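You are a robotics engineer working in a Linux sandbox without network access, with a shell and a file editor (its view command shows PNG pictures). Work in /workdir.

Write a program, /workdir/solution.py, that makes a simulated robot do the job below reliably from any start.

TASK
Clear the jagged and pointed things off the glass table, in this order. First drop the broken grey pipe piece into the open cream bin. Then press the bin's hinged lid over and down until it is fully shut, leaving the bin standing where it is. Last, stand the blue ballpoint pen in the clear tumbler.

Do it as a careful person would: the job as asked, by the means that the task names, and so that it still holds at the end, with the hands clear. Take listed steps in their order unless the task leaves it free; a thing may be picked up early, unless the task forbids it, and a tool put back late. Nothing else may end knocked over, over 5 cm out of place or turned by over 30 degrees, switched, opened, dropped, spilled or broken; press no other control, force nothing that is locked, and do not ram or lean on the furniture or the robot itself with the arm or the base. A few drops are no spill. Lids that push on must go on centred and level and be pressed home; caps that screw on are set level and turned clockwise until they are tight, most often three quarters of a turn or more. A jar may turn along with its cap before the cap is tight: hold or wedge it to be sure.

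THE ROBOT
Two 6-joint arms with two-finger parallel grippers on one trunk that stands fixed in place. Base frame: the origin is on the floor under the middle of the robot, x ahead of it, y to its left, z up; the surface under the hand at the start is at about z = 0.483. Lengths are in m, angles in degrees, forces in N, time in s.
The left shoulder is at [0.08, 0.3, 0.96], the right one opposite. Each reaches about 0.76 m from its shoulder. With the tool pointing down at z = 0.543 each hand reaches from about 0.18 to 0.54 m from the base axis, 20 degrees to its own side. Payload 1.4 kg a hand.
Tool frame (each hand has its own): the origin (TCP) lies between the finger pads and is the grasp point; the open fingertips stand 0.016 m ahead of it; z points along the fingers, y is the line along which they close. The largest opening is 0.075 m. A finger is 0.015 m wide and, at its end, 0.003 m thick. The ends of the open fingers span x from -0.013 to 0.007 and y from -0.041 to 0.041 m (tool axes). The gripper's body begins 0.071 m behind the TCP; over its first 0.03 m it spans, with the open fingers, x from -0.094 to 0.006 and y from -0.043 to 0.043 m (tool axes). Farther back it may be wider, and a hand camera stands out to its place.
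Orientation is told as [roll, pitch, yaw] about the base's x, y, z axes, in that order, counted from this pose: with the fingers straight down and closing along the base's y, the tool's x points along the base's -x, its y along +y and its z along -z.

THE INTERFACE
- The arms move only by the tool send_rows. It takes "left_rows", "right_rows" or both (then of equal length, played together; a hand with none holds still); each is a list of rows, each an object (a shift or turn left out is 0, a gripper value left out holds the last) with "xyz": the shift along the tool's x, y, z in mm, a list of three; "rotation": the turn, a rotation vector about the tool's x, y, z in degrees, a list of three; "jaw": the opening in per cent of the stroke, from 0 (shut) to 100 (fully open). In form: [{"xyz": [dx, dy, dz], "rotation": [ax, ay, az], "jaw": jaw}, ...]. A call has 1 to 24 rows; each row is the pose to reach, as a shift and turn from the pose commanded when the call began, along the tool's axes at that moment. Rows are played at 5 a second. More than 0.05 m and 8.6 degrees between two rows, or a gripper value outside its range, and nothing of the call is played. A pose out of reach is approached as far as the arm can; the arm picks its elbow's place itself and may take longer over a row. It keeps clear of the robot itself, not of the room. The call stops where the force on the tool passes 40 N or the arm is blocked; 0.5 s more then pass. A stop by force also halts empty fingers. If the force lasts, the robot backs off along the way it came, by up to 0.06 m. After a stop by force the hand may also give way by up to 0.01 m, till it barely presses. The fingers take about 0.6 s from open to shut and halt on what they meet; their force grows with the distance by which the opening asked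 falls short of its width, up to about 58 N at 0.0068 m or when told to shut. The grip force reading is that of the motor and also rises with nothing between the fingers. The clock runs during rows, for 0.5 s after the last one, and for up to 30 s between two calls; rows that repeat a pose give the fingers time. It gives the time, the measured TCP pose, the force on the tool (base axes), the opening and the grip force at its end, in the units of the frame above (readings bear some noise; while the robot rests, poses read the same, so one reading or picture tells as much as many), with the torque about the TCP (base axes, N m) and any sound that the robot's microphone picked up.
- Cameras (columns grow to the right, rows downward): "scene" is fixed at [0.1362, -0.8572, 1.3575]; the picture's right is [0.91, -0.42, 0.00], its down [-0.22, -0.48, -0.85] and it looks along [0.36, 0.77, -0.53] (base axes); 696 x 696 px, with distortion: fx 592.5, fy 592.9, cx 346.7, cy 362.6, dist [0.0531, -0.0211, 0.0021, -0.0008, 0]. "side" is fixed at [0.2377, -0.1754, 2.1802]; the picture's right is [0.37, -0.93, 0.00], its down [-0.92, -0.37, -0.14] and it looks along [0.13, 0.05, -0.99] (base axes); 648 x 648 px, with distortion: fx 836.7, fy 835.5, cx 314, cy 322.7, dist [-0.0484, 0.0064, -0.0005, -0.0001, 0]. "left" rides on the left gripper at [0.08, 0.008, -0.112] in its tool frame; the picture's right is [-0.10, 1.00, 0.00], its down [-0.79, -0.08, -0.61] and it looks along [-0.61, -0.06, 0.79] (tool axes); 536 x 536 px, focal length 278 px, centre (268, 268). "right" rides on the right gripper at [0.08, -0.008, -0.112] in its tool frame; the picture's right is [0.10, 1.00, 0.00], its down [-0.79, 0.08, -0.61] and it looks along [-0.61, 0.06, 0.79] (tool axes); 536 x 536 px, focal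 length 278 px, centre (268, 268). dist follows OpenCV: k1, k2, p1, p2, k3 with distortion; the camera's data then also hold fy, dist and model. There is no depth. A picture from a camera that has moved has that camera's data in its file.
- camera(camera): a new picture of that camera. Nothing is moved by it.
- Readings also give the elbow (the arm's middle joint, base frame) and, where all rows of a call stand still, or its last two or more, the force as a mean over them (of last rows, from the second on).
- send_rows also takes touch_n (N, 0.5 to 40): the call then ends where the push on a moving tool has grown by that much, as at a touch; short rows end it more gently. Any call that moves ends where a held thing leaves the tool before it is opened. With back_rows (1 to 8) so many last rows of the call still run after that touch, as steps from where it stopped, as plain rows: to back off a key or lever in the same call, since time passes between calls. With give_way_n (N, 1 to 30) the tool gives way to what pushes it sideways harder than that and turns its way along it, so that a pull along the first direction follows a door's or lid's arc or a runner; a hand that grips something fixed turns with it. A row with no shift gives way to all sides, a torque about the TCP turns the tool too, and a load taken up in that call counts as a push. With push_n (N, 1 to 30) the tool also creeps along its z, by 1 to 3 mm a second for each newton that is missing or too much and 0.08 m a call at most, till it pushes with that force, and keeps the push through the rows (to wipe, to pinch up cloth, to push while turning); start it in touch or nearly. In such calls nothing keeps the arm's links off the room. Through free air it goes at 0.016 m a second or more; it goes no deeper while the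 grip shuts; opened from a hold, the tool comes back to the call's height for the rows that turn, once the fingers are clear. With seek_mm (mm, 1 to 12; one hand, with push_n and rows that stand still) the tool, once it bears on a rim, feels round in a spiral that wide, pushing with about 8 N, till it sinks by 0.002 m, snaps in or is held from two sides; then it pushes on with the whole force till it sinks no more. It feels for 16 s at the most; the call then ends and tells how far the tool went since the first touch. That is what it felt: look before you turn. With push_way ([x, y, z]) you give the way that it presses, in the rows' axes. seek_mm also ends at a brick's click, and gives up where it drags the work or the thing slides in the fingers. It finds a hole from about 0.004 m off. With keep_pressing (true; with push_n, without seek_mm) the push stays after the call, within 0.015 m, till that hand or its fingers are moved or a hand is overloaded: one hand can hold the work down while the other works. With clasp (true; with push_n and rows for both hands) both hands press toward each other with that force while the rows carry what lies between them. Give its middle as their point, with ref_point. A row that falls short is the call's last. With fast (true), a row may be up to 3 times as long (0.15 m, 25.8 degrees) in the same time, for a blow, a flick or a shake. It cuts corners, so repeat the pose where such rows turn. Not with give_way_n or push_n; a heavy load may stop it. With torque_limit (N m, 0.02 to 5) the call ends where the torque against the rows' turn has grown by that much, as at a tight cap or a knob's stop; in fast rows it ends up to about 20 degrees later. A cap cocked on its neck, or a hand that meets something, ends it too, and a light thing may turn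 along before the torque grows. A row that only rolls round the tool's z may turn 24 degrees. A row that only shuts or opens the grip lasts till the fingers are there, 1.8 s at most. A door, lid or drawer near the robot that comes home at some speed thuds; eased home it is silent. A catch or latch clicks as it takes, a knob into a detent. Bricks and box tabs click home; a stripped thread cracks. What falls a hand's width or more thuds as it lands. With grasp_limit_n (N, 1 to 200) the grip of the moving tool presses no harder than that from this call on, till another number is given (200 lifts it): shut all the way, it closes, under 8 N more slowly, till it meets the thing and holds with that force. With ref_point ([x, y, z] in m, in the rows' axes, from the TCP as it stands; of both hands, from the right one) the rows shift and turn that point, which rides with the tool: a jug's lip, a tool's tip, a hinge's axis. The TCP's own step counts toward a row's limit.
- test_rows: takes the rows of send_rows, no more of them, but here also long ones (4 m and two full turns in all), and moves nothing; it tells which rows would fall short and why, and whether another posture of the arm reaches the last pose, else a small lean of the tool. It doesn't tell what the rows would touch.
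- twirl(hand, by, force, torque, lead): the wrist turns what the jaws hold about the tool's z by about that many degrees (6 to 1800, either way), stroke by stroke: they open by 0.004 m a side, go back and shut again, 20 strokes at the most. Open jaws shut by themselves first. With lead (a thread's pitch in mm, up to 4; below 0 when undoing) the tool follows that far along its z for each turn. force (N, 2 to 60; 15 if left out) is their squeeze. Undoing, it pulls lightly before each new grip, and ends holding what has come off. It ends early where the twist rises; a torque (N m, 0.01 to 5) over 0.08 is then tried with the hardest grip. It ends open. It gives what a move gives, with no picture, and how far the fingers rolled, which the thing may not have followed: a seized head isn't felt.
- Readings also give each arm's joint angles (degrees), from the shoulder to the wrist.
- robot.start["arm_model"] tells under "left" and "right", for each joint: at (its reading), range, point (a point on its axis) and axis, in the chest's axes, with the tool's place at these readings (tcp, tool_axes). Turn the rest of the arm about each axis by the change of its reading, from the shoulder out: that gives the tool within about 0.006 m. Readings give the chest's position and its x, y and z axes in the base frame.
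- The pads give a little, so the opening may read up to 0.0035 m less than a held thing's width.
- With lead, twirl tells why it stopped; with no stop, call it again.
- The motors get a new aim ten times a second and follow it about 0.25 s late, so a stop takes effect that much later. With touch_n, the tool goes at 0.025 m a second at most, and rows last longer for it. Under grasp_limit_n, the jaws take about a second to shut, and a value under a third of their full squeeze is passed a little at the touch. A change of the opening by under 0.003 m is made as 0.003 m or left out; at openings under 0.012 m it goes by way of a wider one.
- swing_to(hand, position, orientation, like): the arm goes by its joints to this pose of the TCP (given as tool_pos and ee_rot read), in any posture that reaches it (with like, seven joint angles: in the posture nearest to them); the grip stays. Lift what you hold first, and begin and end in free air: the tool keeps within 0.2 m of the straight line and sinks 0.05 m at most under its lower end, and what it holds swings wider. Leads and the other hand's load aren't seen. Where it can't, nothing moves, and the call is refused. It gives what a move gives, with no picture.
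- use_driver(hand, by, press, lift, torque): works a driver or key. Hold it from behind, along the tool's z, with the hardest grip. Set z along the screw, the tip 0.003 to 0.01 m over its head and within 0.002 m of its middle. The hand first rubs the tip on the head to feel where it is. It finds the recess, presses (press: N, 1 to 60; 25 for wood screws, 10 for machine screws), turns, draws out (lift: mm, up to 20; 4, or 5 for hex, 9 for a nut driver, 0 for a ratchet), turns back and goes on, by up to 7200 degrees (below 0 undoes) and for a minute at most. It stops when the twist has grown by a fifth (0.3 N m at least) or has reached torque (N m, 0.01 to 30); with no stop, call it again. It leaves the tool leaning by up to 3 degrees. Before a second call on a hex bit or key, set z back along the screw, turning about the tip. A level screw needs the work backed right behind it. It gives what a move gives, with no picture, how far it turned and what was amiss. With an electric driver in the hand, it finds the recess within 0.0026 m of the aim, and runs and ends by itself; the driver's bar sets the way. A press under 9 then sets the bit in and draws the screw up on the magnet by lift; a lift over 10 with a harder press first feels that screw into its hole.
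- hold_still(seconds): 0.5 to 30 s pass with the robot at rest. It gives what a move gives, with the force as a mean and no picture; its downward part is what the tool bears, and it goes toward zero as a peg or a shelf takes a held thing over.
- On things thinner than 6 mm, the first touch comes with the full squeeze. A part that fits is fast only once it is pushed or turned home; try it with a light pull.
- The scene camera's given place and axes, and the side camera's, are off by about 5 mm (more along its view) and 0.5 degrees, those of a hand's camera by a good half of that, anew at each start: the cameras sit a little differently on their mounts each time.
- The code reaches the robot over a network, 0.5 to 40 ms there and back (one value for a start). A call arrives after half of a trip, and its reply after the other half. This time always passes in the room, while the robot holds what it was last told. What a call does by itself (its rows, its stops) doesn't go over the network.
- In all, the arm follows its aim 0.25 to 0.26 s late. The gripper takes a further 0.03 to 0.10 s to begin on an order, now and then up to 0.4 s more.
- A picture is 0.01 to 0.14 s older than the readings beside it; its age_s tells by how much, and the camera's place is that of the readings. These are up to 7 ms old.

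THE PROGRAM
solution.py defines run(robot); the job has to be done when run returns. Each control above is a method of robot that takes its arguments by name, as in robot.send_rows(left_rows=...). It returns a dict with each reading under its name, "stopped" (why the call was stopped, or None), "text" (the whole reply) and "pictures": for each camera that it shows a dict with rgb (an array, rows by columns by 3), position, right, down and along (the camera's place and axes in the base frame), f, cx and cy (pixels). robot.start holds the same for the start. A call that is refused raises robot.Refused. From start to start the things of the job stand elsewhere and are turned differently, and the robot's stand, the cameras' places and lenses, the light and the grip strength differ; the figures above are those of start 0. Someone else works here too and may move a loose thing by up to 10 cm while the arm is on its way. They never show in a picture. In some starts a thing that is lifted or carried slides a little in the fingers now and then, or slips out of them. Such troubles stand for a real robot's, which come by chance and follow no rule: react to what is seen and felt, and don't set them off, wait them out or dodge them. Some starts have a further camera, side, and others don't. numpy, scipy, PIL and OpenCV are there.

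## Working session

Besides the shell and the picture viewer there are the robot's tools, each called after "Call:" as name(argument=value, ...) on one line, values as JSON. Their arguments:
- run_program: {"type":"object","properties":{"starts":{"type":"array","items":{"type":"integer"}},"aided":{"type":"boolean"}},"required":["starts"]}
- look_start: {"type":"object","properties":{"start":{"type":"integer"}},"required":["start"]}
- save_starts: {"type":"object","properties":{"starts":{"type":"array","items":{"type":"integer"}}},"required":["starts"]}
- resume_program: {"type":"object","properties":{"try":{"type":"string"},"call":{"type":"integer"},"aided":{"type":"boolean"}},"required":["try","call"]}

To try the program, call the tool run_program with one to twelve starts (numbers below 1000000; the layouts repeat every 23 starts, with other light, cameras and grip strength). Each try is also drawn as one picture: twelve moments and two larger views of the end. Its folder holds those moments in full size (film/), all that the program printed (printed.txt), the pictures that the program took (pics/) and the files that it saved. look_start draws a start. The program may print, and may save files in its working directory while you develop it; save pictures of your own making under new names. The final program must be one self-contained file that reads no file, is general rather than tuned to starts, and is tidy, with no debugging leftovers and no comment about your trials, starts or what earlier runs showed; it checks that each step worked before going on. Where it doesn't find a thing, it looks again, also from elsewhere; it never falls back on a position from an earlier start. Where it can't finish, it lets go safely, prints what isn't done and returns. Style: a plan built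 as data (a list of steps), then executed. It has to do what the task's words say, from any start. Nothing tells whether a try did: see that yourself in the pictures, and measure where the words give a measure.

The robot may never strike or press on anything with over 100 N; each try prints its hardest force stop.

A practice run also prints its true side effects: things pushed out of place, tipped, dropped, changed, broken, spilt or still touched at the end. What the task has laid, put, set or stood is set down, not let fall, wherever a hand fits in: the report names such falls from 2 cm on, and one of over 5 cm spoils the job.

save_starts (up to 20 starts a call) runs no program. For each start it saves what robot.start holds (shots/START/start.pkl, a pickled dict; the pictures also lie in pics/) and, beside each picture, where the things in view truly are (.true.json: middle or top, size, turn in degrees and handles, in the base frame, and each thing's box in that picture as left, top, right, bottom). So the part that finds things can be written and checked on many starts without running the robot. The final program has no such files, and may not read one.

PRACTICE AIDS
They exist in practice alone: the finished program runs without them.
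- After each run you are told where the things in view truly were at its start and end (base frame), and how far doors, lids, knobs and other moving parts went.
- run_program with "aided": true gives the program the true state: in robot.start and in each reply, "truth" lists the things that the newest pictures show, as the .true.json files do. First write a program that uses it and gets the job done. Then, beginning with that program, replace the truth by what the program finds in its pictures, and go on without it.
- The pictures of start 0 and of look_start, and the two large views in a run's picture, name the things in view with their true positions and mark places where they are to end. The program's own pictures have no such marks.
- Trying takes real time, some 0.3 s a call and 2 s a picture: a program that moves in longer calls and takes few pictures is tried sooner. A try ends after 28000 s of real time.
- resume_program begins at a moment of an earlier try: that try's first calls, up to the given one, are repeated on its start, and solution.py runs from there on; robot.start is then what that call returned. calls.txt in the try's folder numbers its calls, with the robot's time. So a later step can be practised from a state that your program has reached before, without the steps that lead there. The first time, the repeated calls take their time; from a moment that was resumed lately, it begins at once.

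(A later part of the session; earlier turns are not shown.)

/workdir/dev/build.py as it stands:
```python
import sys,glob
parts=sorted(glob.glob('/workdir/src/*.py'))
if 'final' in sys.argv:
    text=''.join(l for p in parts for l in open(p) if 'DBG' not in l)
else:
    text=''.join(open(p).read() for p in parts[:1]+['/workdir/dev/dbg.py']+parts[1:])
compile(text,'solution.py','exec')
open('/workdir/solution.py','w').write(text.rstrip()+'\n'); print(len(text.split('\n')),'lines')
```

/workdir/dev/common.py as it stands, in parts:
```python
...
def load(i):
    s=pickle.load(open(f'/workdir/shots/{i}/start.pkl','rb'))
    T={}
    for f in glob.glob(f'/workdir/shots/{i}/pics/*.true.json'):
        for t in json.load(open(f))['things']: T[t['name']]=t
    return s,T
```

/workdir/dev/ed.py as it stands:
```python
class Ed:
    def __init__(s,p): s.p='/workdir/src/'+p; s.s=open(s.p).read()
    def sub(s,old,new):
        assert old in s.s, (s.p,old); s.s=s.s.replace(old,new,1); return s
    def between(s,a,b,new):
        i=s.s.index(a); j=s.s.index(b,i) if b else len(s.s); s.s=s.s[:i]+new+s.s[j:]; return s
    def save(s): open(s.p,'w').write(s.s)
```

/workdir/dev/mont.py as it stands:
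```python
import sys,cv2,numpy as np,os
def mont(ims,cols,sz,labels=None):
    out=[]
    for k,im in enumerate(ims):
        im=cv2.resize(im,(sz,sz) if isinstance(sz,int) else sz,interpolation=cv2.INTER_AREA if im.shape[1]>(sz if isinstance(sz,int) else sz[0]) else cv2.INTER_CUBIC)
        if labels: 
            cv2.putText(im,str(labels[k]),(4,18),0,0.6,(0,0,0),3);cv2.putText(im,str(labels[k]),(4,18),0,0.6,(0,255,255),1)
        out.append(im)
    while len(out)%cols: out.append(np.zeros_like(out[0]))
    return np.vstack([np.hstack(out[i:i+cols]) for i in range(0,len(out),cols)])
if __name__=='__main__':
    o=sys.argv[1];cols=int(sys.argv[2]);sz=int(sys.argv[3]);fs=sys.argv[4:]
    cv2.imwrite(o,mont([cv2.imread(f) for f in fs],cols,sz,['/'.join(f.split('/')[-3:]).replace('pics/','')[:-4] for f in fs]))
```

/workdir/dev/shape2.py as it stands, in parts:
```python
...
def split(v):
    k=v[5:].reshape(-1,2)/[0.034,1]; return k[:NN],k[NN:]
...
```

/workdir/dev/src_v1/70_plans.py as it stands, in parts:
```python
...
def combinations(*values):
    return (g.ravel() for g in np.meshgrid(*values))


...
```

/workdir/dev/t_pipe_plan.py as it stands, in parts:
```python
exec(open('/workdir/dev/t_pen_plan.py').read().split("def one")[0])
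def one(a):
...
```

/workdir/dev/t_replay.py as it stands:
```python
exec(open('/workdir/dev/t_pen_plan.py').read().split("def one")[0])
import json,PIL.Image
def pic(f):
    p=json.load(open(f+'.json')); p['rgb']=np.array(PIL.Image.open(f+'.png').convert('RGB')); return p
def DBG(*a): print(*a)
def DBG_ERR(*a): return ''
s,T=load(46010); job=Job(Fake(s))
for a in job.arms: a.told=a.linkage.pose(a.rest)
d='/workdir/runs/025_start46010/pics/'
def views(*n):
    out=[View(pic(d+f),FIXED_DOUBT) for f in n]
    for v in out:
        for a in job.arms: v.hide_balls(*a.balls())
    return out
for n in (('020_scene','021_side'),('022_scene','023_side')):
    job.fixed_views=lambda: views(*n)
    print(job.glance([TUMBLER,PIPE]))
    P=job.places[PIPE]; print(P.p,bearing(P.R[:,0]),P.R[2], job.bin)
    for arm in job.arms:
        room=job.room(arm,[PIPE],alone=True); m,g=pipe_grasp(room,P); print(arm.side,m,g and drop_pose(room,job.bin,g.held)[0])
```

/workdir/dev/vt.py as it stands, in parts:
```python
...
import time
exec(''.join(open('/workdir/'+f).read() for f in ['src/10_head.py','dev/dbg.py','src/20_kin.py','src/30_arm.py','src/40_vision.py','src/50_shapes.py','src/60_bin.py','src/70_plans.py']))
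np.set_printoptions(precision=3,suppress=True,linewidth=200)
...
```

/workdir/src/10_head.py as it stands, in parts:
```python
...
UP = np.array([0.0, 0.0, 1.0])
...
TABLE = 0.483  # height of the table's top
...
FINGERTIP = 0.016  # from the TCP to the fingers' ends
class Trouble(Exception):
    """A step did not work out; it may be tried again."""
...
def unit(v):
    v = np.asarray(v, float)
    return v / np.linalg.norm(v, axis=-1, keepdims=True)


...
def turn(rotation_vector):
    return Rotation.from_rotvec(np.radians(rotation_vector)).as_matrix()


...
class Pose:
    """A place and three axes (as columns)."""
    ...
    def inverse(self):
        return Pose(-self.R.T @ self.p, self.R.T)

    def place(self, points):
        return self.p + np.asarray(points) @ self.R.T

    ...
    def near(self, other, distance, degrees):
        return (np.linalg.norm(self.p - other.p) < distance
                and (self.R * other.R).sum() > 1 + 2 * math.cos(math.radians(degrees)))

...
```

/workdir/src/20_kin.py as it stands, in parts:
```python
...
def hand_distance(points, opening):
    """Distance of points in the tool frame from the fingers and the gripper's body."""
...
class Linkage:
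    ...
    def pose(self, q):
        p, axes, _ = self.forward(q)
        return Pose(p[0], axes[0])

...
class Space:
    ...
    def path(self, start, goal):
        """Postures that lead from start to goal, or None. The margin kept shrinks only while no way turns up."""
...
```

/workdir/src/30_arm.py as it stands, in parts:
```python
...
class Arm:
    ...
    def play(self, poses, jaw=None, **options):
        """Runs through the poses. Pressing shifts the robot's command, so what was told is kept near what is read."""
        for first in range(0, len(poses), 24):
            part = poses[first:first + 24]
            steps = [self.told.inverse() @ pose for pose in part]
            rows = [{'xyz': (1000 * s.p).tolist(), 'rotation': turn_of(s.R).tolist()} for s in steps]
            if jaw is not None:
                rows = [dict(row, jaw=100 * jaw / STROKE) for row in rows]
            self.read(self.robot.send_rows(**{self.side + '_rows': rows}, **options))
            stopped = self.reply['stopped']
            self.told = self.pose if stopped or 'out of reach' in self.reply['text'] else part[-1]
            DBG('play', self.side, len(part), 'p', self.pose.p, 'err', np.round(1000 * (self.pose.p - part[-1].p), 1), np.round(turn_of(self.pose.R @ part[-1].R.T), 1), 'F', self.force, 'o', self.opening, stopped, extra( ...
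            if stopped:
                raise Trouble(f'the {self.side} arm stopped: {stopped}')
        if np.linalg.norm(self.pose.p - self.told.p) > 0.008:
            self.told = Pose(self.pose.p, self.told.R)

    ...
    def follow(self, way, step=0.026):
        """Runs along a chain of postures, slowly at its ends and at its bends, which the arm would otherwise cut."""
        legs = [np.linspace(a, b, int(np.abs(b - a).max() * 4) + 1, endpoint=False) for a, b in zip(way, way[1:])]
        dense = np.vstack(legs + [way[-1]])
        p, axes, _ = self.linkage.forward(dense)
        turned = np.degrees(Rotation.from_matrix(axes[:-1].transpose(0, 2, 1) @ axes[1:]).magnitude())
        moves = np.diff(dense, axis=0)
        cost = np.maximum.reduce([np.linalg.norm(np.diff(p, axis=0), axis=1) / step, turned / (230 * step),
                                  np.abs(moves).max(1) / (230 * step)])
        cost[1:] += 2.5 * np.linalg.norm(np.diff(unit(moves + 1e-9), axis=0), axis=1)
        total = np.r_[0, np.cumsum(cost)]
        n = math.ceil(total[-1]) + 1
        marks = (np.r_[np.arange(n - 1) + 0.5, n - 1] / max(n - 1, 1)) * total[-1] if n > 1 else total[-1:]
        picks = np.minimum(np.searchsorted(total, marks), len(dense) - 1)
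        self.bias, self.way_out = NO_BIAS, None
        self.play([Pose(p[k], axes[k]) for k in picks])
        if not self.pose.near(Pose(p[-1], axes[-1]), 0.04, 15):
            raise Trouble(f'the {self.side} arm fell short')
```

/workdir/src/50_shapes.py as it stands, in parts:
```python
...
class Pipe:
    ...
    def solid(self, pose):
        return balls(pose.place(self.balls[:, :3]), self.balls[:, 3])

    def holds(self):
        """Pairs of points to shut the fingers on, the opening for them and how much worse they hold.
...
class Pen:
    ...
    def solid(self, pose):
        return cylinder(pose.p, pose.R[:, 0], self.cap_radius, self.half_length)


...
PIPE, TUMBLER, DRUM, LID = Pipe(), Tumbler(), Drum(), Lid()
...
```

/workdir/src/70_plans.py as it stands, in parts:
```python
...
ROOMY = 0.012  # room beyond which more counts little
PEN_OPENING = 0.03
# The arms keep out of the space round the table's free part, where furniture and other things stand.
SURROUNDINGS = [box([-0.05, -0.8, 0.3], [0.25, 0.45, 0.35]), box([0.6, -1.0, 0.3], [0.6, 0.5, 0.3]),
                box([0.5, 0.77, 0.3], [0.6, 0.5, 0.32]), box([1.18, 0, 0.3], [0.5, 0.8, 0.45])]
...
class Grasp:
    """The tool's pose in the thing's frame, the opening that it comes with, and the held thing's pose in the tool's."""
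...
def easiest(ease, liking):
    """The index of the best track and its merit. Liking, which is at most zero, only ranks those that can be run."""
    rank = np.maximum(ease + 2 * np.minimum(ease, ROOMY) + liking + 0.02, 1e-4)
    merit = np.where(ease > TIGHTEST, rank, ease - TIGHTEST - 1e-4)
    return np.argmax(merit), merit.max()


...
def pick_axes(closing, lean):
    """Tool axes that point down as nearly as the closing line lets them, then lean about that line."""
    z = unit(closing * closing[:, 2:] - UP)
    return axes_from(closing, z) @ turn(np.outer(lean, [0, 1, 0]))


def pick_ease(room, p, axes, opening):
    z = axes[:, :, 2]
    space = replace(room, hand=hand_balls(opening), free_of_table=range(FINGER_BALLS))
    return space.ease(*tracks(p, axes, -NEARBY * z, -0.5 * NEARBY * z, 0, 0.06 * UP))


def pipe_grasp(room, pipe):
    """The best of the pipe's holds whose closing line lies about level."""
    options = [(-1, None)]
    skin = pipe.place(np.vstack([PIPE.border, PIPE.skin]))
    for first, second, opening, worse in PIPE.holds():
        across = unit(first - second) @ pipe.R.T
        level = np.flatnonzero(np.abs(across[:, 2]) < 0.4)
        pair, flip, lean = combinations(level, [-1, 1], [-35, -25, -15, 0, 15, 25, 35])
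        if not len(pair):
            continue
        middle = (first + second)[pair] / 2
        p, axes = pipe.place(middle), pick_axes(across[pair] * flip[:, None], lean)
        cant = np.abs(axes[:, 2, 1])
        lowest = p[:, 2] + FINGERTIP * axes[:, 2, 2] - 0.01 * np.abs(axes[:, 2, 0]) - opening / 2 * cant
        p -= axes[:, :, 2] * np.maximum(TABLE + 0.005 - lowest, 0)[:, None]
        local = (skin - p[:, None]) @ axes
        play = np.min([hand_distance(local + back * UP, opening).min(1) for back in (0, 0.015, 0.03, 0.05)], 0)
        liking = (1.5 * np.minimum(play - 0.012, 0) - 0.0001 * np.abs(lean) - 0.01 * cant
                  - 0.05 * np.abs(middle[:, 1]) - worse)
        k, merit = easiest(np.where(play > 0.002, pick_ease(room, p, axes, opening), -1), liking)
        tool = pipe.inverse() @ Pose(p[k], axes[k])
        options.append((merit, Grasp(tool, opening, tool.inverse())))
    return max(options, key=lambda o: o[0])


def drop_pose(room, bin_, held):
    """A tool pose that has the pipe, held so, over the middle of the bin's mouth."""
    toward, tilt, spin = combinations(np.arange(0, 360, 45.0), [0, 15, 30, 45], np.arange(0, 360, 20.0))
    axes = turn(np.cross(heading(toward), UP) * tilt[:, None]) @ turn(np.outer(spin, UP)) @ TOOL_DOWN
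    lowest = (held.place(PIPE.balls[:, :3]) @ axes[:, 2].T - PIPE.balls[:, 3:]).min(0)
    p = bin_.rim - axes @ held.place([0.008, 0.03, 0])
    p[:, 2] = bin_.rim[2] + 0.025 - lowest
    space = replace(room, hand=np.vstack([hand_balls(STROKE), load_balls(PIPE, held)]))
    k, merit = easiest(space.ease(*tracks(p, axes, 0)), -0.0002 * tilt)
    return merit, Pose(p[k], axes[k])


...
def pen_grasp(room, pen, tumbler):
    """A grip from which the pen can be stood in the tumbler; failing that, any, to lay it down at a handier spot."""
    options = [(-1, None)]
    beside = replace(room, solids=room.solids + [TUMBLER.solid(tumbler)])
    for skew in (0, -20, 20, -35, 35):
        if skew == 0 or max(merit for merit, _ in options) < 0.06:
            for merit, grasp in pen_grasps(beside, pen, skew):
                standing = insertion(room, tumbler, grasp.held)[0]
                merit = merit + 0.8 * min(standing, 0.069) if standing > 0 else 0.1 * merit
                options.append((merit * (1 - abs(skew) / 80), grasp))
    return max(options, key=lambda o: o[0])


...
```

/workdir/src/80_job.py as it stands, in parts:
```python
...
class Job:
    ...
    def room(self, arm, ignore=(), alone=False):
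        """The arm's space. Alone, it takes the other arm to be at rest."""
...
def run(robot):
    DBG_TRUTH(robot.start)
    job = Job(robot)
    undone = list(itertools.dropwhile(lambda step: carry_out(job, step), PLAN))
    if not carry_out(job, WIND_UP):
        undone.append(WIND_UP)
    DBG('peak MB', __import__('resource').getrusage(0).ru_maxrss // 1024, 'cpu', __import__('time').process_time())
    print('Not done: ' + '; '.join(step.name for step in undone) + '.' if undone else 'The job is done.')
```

```bash
cd /workdir && cat > dev/e.py <<'EOF'
import sys; sys.path.insert(0,'/workdir/dev')
from ed import Ed
Ed('70_plans.py').between("def pipe_grasp(room, pipe):","def drop_pose(",'''def pipe_grasps(room, pipe, skew):
    """The best grip, with its merit, for each kind of hold. Fingers that come askew swing the pipe into line."""
    skin = pipe.place(np.vstack([PIPE.border, PIPE.skin]))
    line = turn(skew * UP) @ pipe.R
    for first, second, opening, worse in PIPE.holds():
        across = unit(first - second) @ line.T
        level = np.flatnonzero(np.abs(across[:, 2]) < 0.4)
        pair, flip, lean = combinations(level, [-1, 1], np.arange(-48, 49, 8))
        if not len(pair):
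            continue
        middle = (first + second)[pair] / 2
        p, axes = pipe.place(middle), pick_axes(across[pair] * flip[:, None], lean)
        cant = np.abs(axes[:, 2, 1])
        lowest = p[:, 2] + FINGERTIP * axes[:, 2, 2] - 0.01 * np.abs(axes[:, 2, 0]) - opening / 2 * cant
        p -= axes[:, :, 2] * np.maximum(TABLE + 0.005 - lowest, 0)[:, None]
        local = (skin - p[:, None]) @ axes
        play = np.min([hand_distance(local + back * UP, opening).min(1) for back in (0, 0.015, 0.03, 0.05)], 0)
        liking = (1.5 * np.minimum(play - 0.012, 0) - 0.0001 * np.abs(lean) - 0.01 * cant
                  - 0.05 * np.abs(middle[:, 1]) - worse)
        k, merit = easiest(np.where(play > 0.002, pick_ease(room, p, axes, opening), -1), liking)
        tool = Pose(p[k], axes[k])
        lined_up = Pose(pipe.place(middle[k]) - line @ middle[k], line)
        if not skew or min(solid(lined_up.place(PIPE.border)).min() for solid in room.solids) > 0.005:
            yield merit, Grasp(pipe.inverse() @ tool, opening, tool.inverse() @ lined_up)


def pipe_grasp(room, pipe):
    """The best grip on the pipe; those that come askew are tried only where the others are cramped."""
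    options = [(-1, None)]
    for skew in SKEWS:
        if skew == 0 or max(merit for merit, _ in options) < 0.035:
            options += [(merit * (1 - abs(skew) / 80), grasp) for merit, grasp in pipe_grasps(room, pipe, skew)]
    return max(options, key=lambda o: o[0])


''').sub("for skew in (0, -20, 20, -35, 35):","for skew in SKEWS:").sub("PEN_OPENING = 0.03\n","PEN_OPENING = 0.03\nSKEWS = (0, -20, 20, -35, 35)  # angles by which the fingers may come out of line with a thing\n").save()
EOF
python dev/e.py; export OMP_NUM_THREADS=1 OPENBLAS_NUM_THREADS=1; python dev/t_replay.py | tail -2; python dev/t_pipe_plan.py move 30 v; python dev/t_pipe_plan.py slip 15
```

```text
left -0.0023725385460113733 0.048411594520636606
right 0.04390548011533227 0.06300000000000017
18 2 [ 0.413 -0.147] yaw 90 up [0. 0. 1.] bingap 17 NONE
9 3 [ 0.443 -0.069] yaw -264 up [0. 0. 1.] bingap 20 NONE
9 11 [ 0.416 -0.078] yaw -264 up [0. 0. 1.] bingap 30 left m 0.011 op 0.04 0 gap 4 #10/15 slack 20
18 14 [ 0.394 -0.16 ] yaw 90 up [0. 0. 1.] bingap 23 right m 0.004 op 0.04 1 gap 2 #10/15 slack 25
18 15 [ 0.389 -0.167] yaw 90 up [0. 0. 1.] bingap 23 right m 0.012 op 0.04 1 gap 7 #10/15 slack 23
15 17 [ 0.357 -0.082] yaw -247 up [0. 0. 1.] bingap 72 left m 0.028 op 0.04 0 gap 4 #10/15 slack 19
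9 22 [ 0.425 -0.086] yaw -264 up [0. 0. 1.] bingap 18 left m 0.012 op 0.04 0 gap 5 #10/15 slack 18
18 29 [ 0.383 -0.146] yaw 90 up [0. 0. 1.] bingap 40 right m 0.000 op 0.075 1 gap 3 #10/15 slack 35
690 none 2 gap<5 4 gap<10 9 gap<15 27 time 0.55 1.96
345 none 0 gap<5 1 gap<10 4 gap<15 20 time 0.41 1.85
```

```bash
cd /workdir && ls runs/025_start46009/pics | grep png | tail -20 | tr '\n' ' '; python dev/mont.py dev/m1.jpg 3 500 $(ls runs/025_start46009/pics/*_right.png | tail -7 | head -6)
```

```text
088_scene.png 089_side.png 090_scene.png 091_side.png 096_left.png 101_left.png 105_left.png 116_scene.png 117_side.png 125_right.png 128_right.png 131_right.png 136_scene.png 137_side.png 144_right.png 148_right.png 152_right.png 155_right.png 166_scene.png 167_side.png 
```

View /workdir/dev/m1.jpg

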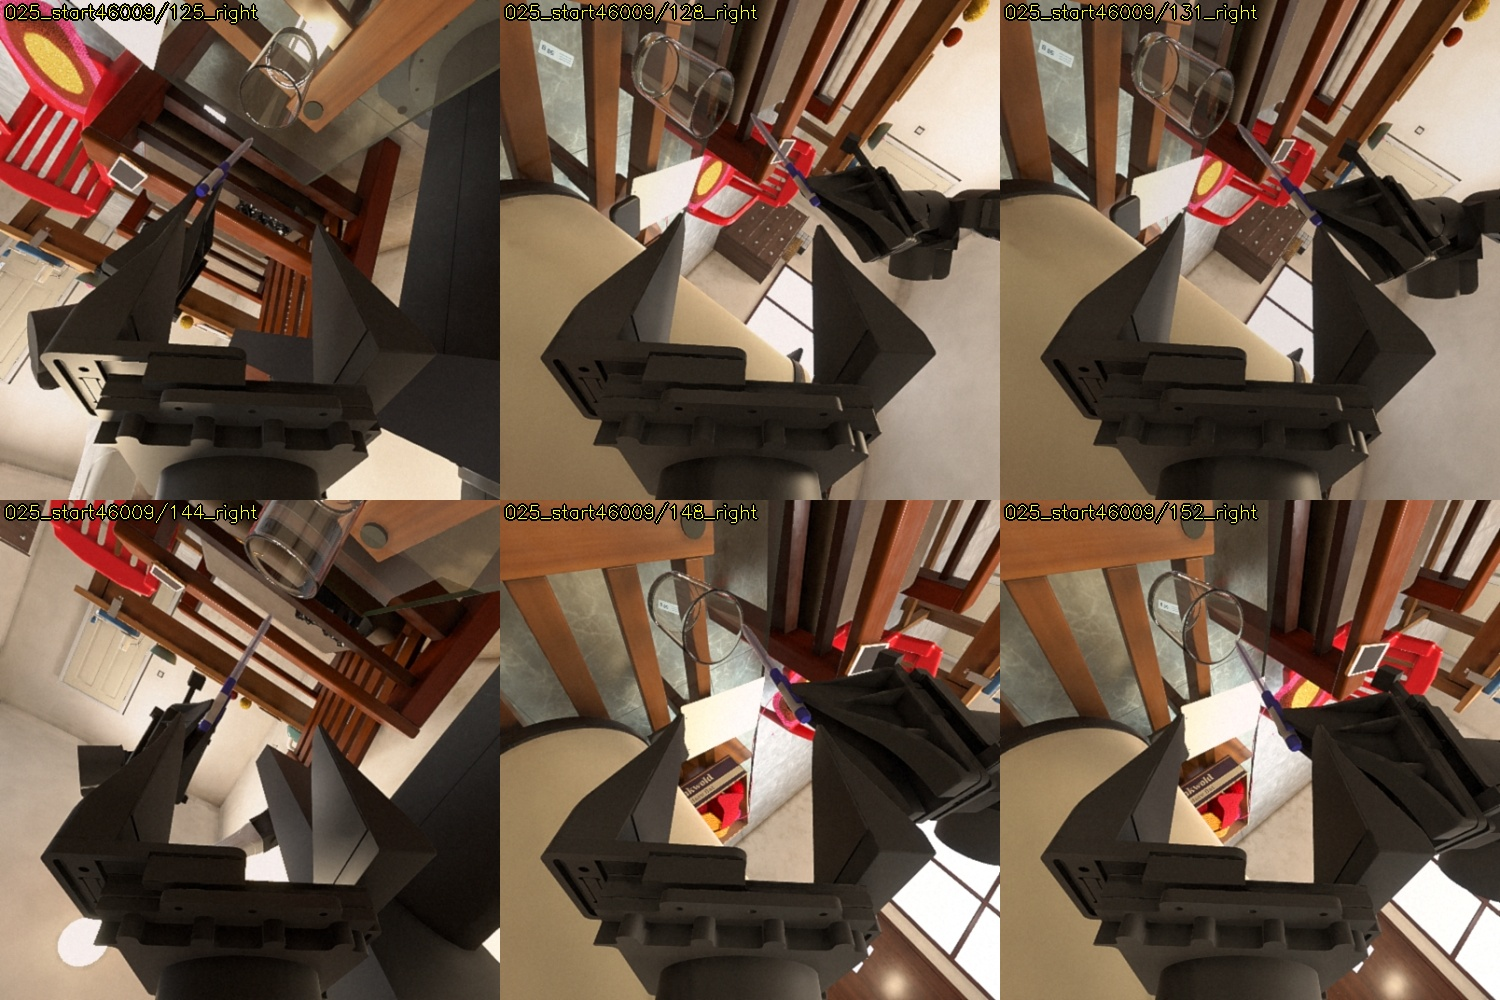

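```bash
cd /workdir && python dev/build.py
```

```text
1843 lines
```

Call:
run_program(starts=[46009,46010], aided=true)

```text
start 46009: the program ran to its end; ended at 203 s after 102 calls; force stops 0; side effects: none; picture: runs/027_start46009/film.png
truly, at the start (base frame, m): broken pipe piece middle [0.329, -0.123, 0.51], turned 96.0 degrees; bin top [0.55, -0.23, 0.507], turned 180.0 degrees; pedal bin lid middle [0.55, -0.378, 0.957], turned to 94.0 degrees (shut 0.0, open 94.0); ballpoint pen middle [0.437, 0.046, 0.488], turned -93.0 degrees; tumbler top [0.36, 0.008, 0.495], turned -89.0 degrees; mobile phone middle [0.564, 0.383, 0.584], turned 160.0 degrees; pedal bin middle [0.55, -0.23, 0.656], turned 180.0 degrees
truly, at the end (base frame, m): pedal bin lid middle [0.55, -0.229, 0.846], turned to -0.0 degrees (shut 0.0, open 94.0); ballpoint pen middle [0.359, -0.005, 0.551], turned 115.0 degrees; tumbler top [0.36, 0.008, 0.495], turned -89.0 degrees; mobile phone middle [0.564, 0.383, 0.584], turned 160.0 degrees
truly, parts that move: pedal bin lid turns from 0 (shut) to 94 (open) degrees: 94 at the start, -0 to 94 on the way, -0 at the end; pedal turns from 0 (shut) to 6 (open) degrees: -0 at the start, -0 to -0 on the way, -0 at the end
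The job is done.

start 46010: the program ran to its end; ended at 186 s after 97 calls; force stops 0; side effects: none; picture: runs/027_start46010/film.png
truly, at the start (base frame, m): broken pipe piece middle [0.262, -0.206, 0.51], turned 133.0 degrees; bin top [0.55, -0.23, 0.507], turned 180.0 degrees; pedal bin lid middle [0.55, -0.378, 0.957], turned to 94.0 degrees (shut 0.0, open 94.0); ballpoint pen middle [0.413, -0.023, 0.488], turned 33.0 degrees; tumbler top [0.273, 0.077, 0.495], turned -171.0 degrees; mobile phone middle [0.564, 0.383, 0.584], turned 160.0 degrees; pedal bin middle [0.55, -0.23, 0.656], turned 180.0 degrees
truly, at the end (base frame, m): pedal bin lid middle [0.55, -0.229, 0.846], turned to -0.0 degrees (shut 0.0, open 94.0); ballpoint pen middle [0.268, 0.067, 0.551], turned 81.0 degrees; tumbler top [0.273, 0.077, 0.495], turned -170.0 degrees
truly, parts that move: pedal bin lid turns from 0 (shut) to 94 (open) degrees: 94 at the start, -0 to 94 on the way, -0 at the end; pedal turns from 0 (shut) to 6 (open) degrees: -0 at the start, -0 to -0 on the way, -0 at the end
The job is done.
```

```bash
cd /workdir && grep -h '^  pen' runs/027_start46009/log.txt | cut -c1-120; cat >> dev/dbg.py <<'EOF'
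def DBG_RESUME(robot):
    if robot.start['clock'] < 1: return
    s = pickle.load(open('/workdir/shots/46010/start.pkl', 'rb'))
    pics = {}
    for c in ('scene', 'side', 'left', 'right'):
        r = robot.camera(camera=c); pics[c] = r['pictures'][c]
    robot.start = {**s, **r, 'pictures': pics}


EOF
sed -i 's/^    DBG_TRUTH(robot.start)$/    DBG_TRUTH(robot.start); DBG_RESUME(robot)/' src/80_job.py; python dev/build.py
```

```text
  pen [0.343 0.627] [-0.11   0.374 -0.921] ERR [ 1.  8. -2.] yaw 106/109 tilt 69
  pen [0.344 0.579] [-0.066  0.275 -0.959] ERR [ 1.  9. -4.] yaw 104/112 tilt 75
  pen [0.328 0.642] [ 0.025  0.285 -0.958] ERR [ 3.  9. -6.] yaw 85/114 tilt 75
1852 lines
```

Call:
resume_program(try="025_start46010", call=14, aided=true)

```text
start 46010: the program ran to its end; ended at 354 s after 87 calls; force stops 0; side effects: none; picture: runs/028_start46010/film.png
truly, at the start (base frame, m): broken pipe piece middle [0.262, -0.206, 0.51], turned 133.0 degrees; bin top [0.55, -0.23, 0.507], turned 180.0 degrees; pedal bin lid middle [0.55, -0.378, 0.957], turned to 94.0 degrees (shut 0.0, open 94.0); ballpoint pen middle [0.413, -0.023, 0.488], turned 33.0 degrees; tumbler top [0.273, 0.077, 0.495], turned -171.0 degrees; mobile phone middle [0.564, 0.383, 0.584], turned 160.0 degrees; pedal bin middle [0.55, -0.23, 0.656], turned 180.0 degrees
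truly, at the end (base frame, m): broken pipe piece middle [0.322, -0.251, 0.51], turned 132.0 degrees; pedal bin lid middle [0.551, -0.231, 0.846], turned to -0.0 degrees (shut 0.0, open 94.0); ballpoint pen middle [0.413, -0.023, 0.488], turned 33.0 degrees; tumbler top [0.273, 0.077, 0.495], turned -171.0 degrees
truly, parts that move: pedal bin lid turns from 0 (shut) to 94 (open) degrees: 94 at the start, -0 to 94 on the way, -0 at the end; pedal turns from 0 (shut) to 6 (open) degrees: -0 at the start, -0 to -0 on the way, -0 at the end; phone side key slides from 0 (shut) to 1 (open) mm: -0 at the start, -0 to -0 on the way, -0 at the end
take_pipe: the left arm fell short
recover: the left arm fell short
take_pipe: the left arm fell short
recover: the left arm fell short
take_pipe: the left arm fell short
recover: the left arm fell short
take_pipe: the right arm stopped: stopped in row 5 (right hand): the arm was blocked (forearm on something outside); the commanded pose is now the measured one
take_pipe: the pipe piece is no longer where it was seen
take_pipe: the pipe piece is no longer where it was seen
take_pipe: the pipe piece is no longer where it was seen
Not done: drop the pipe piece in the bin; shut the bin's lid; stand the pen in the tumbler.
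```

```bash
cd /workdir; cut -c1-210 runs/028_start46010/log.txt | head -60; head -24 runs/028_start46010/calls.txt | tr '\n' ';'
```

```text
===== take_pipe
bin [ 0.546 -0.234  0.483] 88.0 1.8297 
find tumbler [0.281 0.08  0.483] ERR [  9.   3. -12.] yaw 0/-171 tilt None
find pipe piece [ 0.355 -0.22   0.504] ERR [ 4.  6. -6.] yaw 131/132 tilt 0
best 0.0439 no hand can get at the pipe piece
grasp right [0.034 0.071 0.004] 0.04 [ 0.192 -0.109 -0.975] [[ 22.363  81.738 108.676 -18.373 -10.033  -0.464]]
play left 12 p [-0.031  0.474  0.831] err [-248.7  -13.2  -34.2] [ 1.8 -6.6 47.8] F [5.9 0.8 2.2] o 0.0745 None ([], 53.8)
TROUBLE take_pipe the left arm fell short
===== recover
play left 12 p [0.108 0.665 0.884] err [-109.2  177.9   19. ] [ 1.8 -4.8 49.7] F [-1.4 -0.1  0. ] o 0.0751 None ([], 56.8)
TROUBLE recover the left arm fell short
===== pipe_is_in_bin
===== take_pipe
bin [ 0.546 -0.233  0.483] 88.0 1.8389 
find tumbler [0.281 0.08  0.483] ERR [  8.   3. -12.] yaw -0/-171 tilt None
find pipe piece [ 0.355 -0.22   0.504] ERR [ 4.  6. -6.] yaw 131/132 tilt 0
best 0.0439 no hand can get at the pipe piece
grasp right [0.034 0.071 0.004] 0.04 [ 0.192 -0.109 -0.975] [[ 22.434  81.719 108.588 -18.243 -10.05   -0.336]]
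play left 10 p [0.316 0.635 0.876] err [ 98.3 147.9  11.5] [ 1.7 -5.  49.6] F [-3.6 -3.9 -1.1] o 0.0751 None ([], 68.1)
TROUBLE take_pipe the left arm fell short
===== recover
play left 11 p [0.366 0.467 0.853] err [148.8 -21.1 -11.6] [ 1.2 -3.7 49.7] F [ 4.1  3.3 -0.5] o 0.0751 None ([], 70.8)
TROUBLE recover the left arm fell short
===== pipe_is_in_bin
===== take_pipe
bin [ 0.546 -0.233  0.483] 88.0 1.8298 
find tumbler [0.28  0.08  0.483] ERR [  7.   3. -12.] yaw -0/-171 tilt None
find pipe piece [ 0.355 -0.22   0.504] ERR [ 4.  6. -6.] yaw 131/132 tilt 0
best 0.0439 no hand can get at the pipe piece
grasp right [0.034 0.071 0.004] 0.04 [ 0.192 -0.109 -0.975] [[ 22.458  81.725 108.617 -18.288 -10.043  -0.392]]
play left 7 p [0.256 0.367 0.855] err [  38.3 -121.   -10. ] [ 1.3 -4.4 49.8] F [ 4.7  3.6 -0.3] o 0.0751 None ([], 81.3)
TROUBLE take_pipe the left arm fell short
===== recover
play left 6 p [0.212 0.394 0.86 ] err [ -5.7 -93.3  -4.8] [ 1.8 -4.8 49.9] F [3.4 0.9 0.8] o 0.0751 None (["left hand out of reach, approached as far as the arm can: row 3 (row 3: the arm would meet the robot's
TROUBLE recover the left arm fell short
===== pipe_is_in_bin
===== take_pipe
bin [ 0.546 -0.233  0.483] 88.0 1.8132 
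find tumbler [0.281 0.081 0.483] ERR [  8.   4. -12.] yaw 0/-171 tilt None
find pipe piece [ 0.355 -0.219  0.504] ERR [ 4.  6. -6.] yaw 132/132 tilt 0
best 0.0439 no hand can get at the pipe piece
grasp right [0.034 0.071 0.004] 0.04 [ 0.193 -0.109 -0.975] [[ 22.453  81.723 108.604 -18.288 -10.031  -0.475]]
play left 17 p [0.213 0.486 0.862] err [-4.3 -1.8 -3.3] [-0.1  0.1  0.3] F [-1.4 -3.  -0.7] o 0.0751 None ([], 95.7)
play right 2 p [ 0.218 -0.489  0.867] err [ -90.5 -189.2  -17.9] [ -2.4  -4.6 -49.8] F [0.5 0.4 1.3] o 0.04 None ([], 97.0)
play right 24 p [ 0.468 -0.644  1.192] err [ -57.6 -247.4   19. ] [ -1.9  -3.6 -50.5] F [-8.6  3.4 -6. ] o 0.04 None ([], 102.7)
play right 24 p [ 0.763 -0.392  1.072] err [ 262.6 -383.1  139. ] [  2.3 -14.8 -50.7] F [ 4.7 -0.3 15.1] o 0.04 None (['the right forearm leant on something, up to 23 N'], 108.0)
play right 24 p [ 0.761 -0.343  1.079] err [ 475.8 -137.1  460. ] [  0.3 -69.4 -10.8] F [-11.6  -0.1  -0.8] o 0.04 stopped in row 5 (right hand): the arm was blocked (forearm on something outside); the commande
TROUBLE take_pipe the right arm stopped: stopped in row 5 (right hand): the arm was blocked (forearm on something outside); the commanded pose is now the measured one
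===== recover
play right 24 p [ 0.615 -0.407  1.273] err [ 14.6  -4.3 -22.1] [0.6 1.5 0.2] F [ 0.1  0.7 -0.1] o 0.04 None (['the right forearm leant on something, up to 4 N', 'heard: thud', 'hardest press of base, trunk or a
play right 24 p [ 0.249 -0.503  0.863] err [  1.5   1.6 -12.3] [0.8 1.4 0.1] F [-1.1  1.1 -0.7] o 0.04 None (['hardest press of base, trunk or arm so far: 33 N', 'stops so far: 1'], 120.5)
play right 3 p [ 0.217 -0.486  0.854] err [  0.    1.8 -11.3] [1.1 1.5 0.2] F [0.7 0.2 0.6] o 0.04 None (['hardest press of base, trunk or arm so far: 33 N', 'stops so far: 1'], 121.7)
===== pipe_is_in_bin
===== take_pipe
bin [ 0.551 -0.211  0.483] 228.0 0.4874 
find tumbler [0.281 0.081 0.483] ERR [  8.   4. -12.] yaw -0/-171 tilt None
find pipe piece [ 0.356 -0.219  0.504] ERR [ 6.  6. -6.] yaw 132/132 tilt 0
best 0.0439 no hand can get at the pipe piece
grasp right [0.034 0.071 0.004] 0.04 [ 0.194 -0.106 -0.975] [[ 22.266  81.711 108.509 -18.338  -9.905  -1.384]]
play right 2 p [ 0.217 -0.486  0.854] err [-0.2  0.2  0. ] [1.1 1.5 0.2] F [ 1.3 -1.1  0.2] o 0.04 None (['hardest press of base, trunk or arm so far: 33 N', 'stops so far: 1'], 131.6)
1 0.1 s camera;2 0.2 s camera;3 13.1 s send_rows;4 14.0 s send_rows;5 19.5 s send_rows;6 21.9 s send_rows;7 21.9 s camera;8 23.5 s send_rows;9 24.2 s send_rows;10 24.2 s camera;11 25.8 s send_rows;12 31.5 s send_rows;13 36.9 s send_rows;14 41.0 s send_rows;15 41.0 s camera;16 41.1 s camera;17 41.1 s camera;18 41.1 s camera;19 41.2 s camera;20 41.3 s camera;21 53.8 s send_rows;22 56.8 s send_rows;23 56.8 s camera;24 56.9 s camera;
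```

View /workdir/runs/028_start46010/film.png

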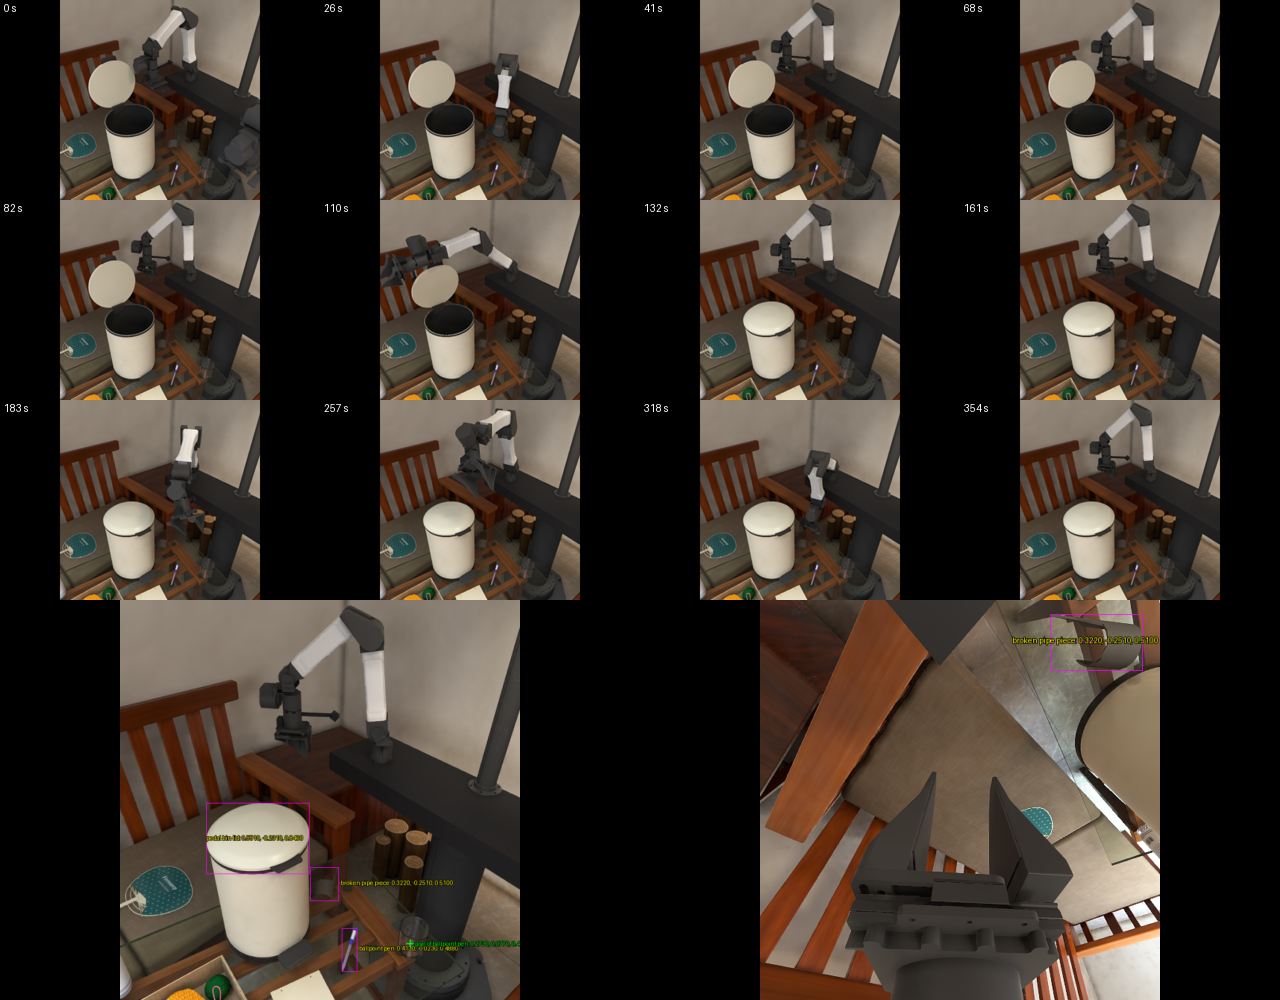

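```bash
cd /workdir && sed -i "s/robot.start = {\*\*s, \*\*r, 'pictures': pics}/DBG('keys', list(r), list(robot.start)); robot.start = {**s, **robot.start, 'pictures': pics}/" dev/dbg.py && cat > dev/e.py <<'EOF'
import sys; sys.path.insert(0,'/workdir/dev')
from ed import Ed
Ed('30_arm.py').sub("""            stopped = self.reply['stopped']
            self.told =""","""            stopped = self.reply['stopped']
            if not (stopped or options or self.pose.near(part[-1], 0.04, 15)):
                stopped = 'it is far from where it was sent'
            self.told =""").sub("""        if not self.pose.near(Pose(p[-1], axes[-1]), 0.04, 15):
            raise Trouble(f'the {self.side} arm fell short')
""","").save()
EOF
python dev/e.py; python dev/build.py; python - <<'EOF'
import re,glob,numpy as np
E=[]
for f in sorted(glob.glob('runs/01[5-9]*/log.txt')+glob.glob('runs/02[0-7]*/log.txt')):
    for l in open(f):
        m=re.match(r'play (\w+) (\d+) p \[[^]]*\] err \[([^]]*)\] \[([^]]*)\].* o \S+ (\w+)',l)
        if m and m.group(5)=='None': E.append((np.linalg.norm(np.array(m.group(3).split(),float)),np.linalg.norm(np.array(m.group(4).split(),float)),m.group(2),f))
print(len(E)); print(sorted(E)[-6:]); print(sorted(E,key=lambda e:e[1])[-4:])
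EOF
```

```text
1852 lines
3836
[(np.float64(39.14971264262358), np.float64(1.14455231422596), '5', 'runs/023_start112/log.txt'), (np.float64(42.02106614544662), np.float64(1.3601470508735443), '4', 'runs/016_start20/log.txt'), (np.float64(51.584978433648686), np.float64(3.2264531609803355), '13', 'runs/015_start9/log.txt'), (np.float64(51.772000154523674), np.float64(2.4228082879171433), '5', 'runs/015_start10/log.txt'), (np.float64(52.03162499864865), np.float64(0.714142842854285), '11', 'runs/015_start15/log.txt'), (np.float64(56.39335067186556), np.float64(2.420743687382041), '5', 'runs/015_start10/log.txt')]
[(np.float64(13.744453426746368), np.float64(4.888762624632127), '24', 'runs/015_start9/log.txt'), (np.float64(2.2181073012818837), np.float64(4.918333050943175), '2', 'runs/015_start9/log.txt'), (np.float64(26.71666146808018), np.float64(5.649778756730214), '7', 'runs/019_start17/log.txt'), (np.float64(30.264500656710002), np.float64(7.768526243760781), '3', 'runs/015_start15/log.txt')]
```

Call:
resume_program(try="025_start46010", call=14, aided=true)

```text
start 46010: the program ran to its end; ended at 301 s after 130 calls; force stops 0; side effects: none; picture: runs/029_start46010/film.png
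truly, at the start (base frame, m): broken pipe piece middle [0.262, -0.206, 0.51], turned 133.0 degrees; bin top [0.55, -0.23, 0.507], turned 180.0 degrees; pedal bin lid middle [0.55, -0.378, 0.957], turned to 94.0 degrees (shut 0.0, open 94.0); ballpoint pen middle [0.413, -0.023, 0.488], turned 33.0 degrees; tumbler top [0.273, 0.077, 0.495], turned -171.0 degrees; mobile phone middle [0.564, 0.383, 0.584], turned 160.0 degrees; pedal bin middle [0.55, -0.23, 0.656], turned 180.0 degrees
truly, at the end (base frame, m): pedal bin lid middle [0.55, -0.229, 0.846], turned to -0.0 degrees (shut 0.0, open 94.0); ballpoint pen middle [0.266, 0.085, 0.551], turned -57.0 degrees; tumbler top [0.273, 0.077, 0.495], turned -170.0 degrees
truly, parts that move: pedal bin lid turns from 0 (shut) to 94 (open) degrees: 94 at the start, -0 to 94 on the way, -0 at the end; pedal turns from 0 (shut) to 6 (open) degrees: -0 at the start, -0 to -0 on the way, -0 at the end
take_pen: the left arm stopped: stopped in row 5 (left hand): the held thing left the tool; the commanded pose is now the measured one
The job is done.
```

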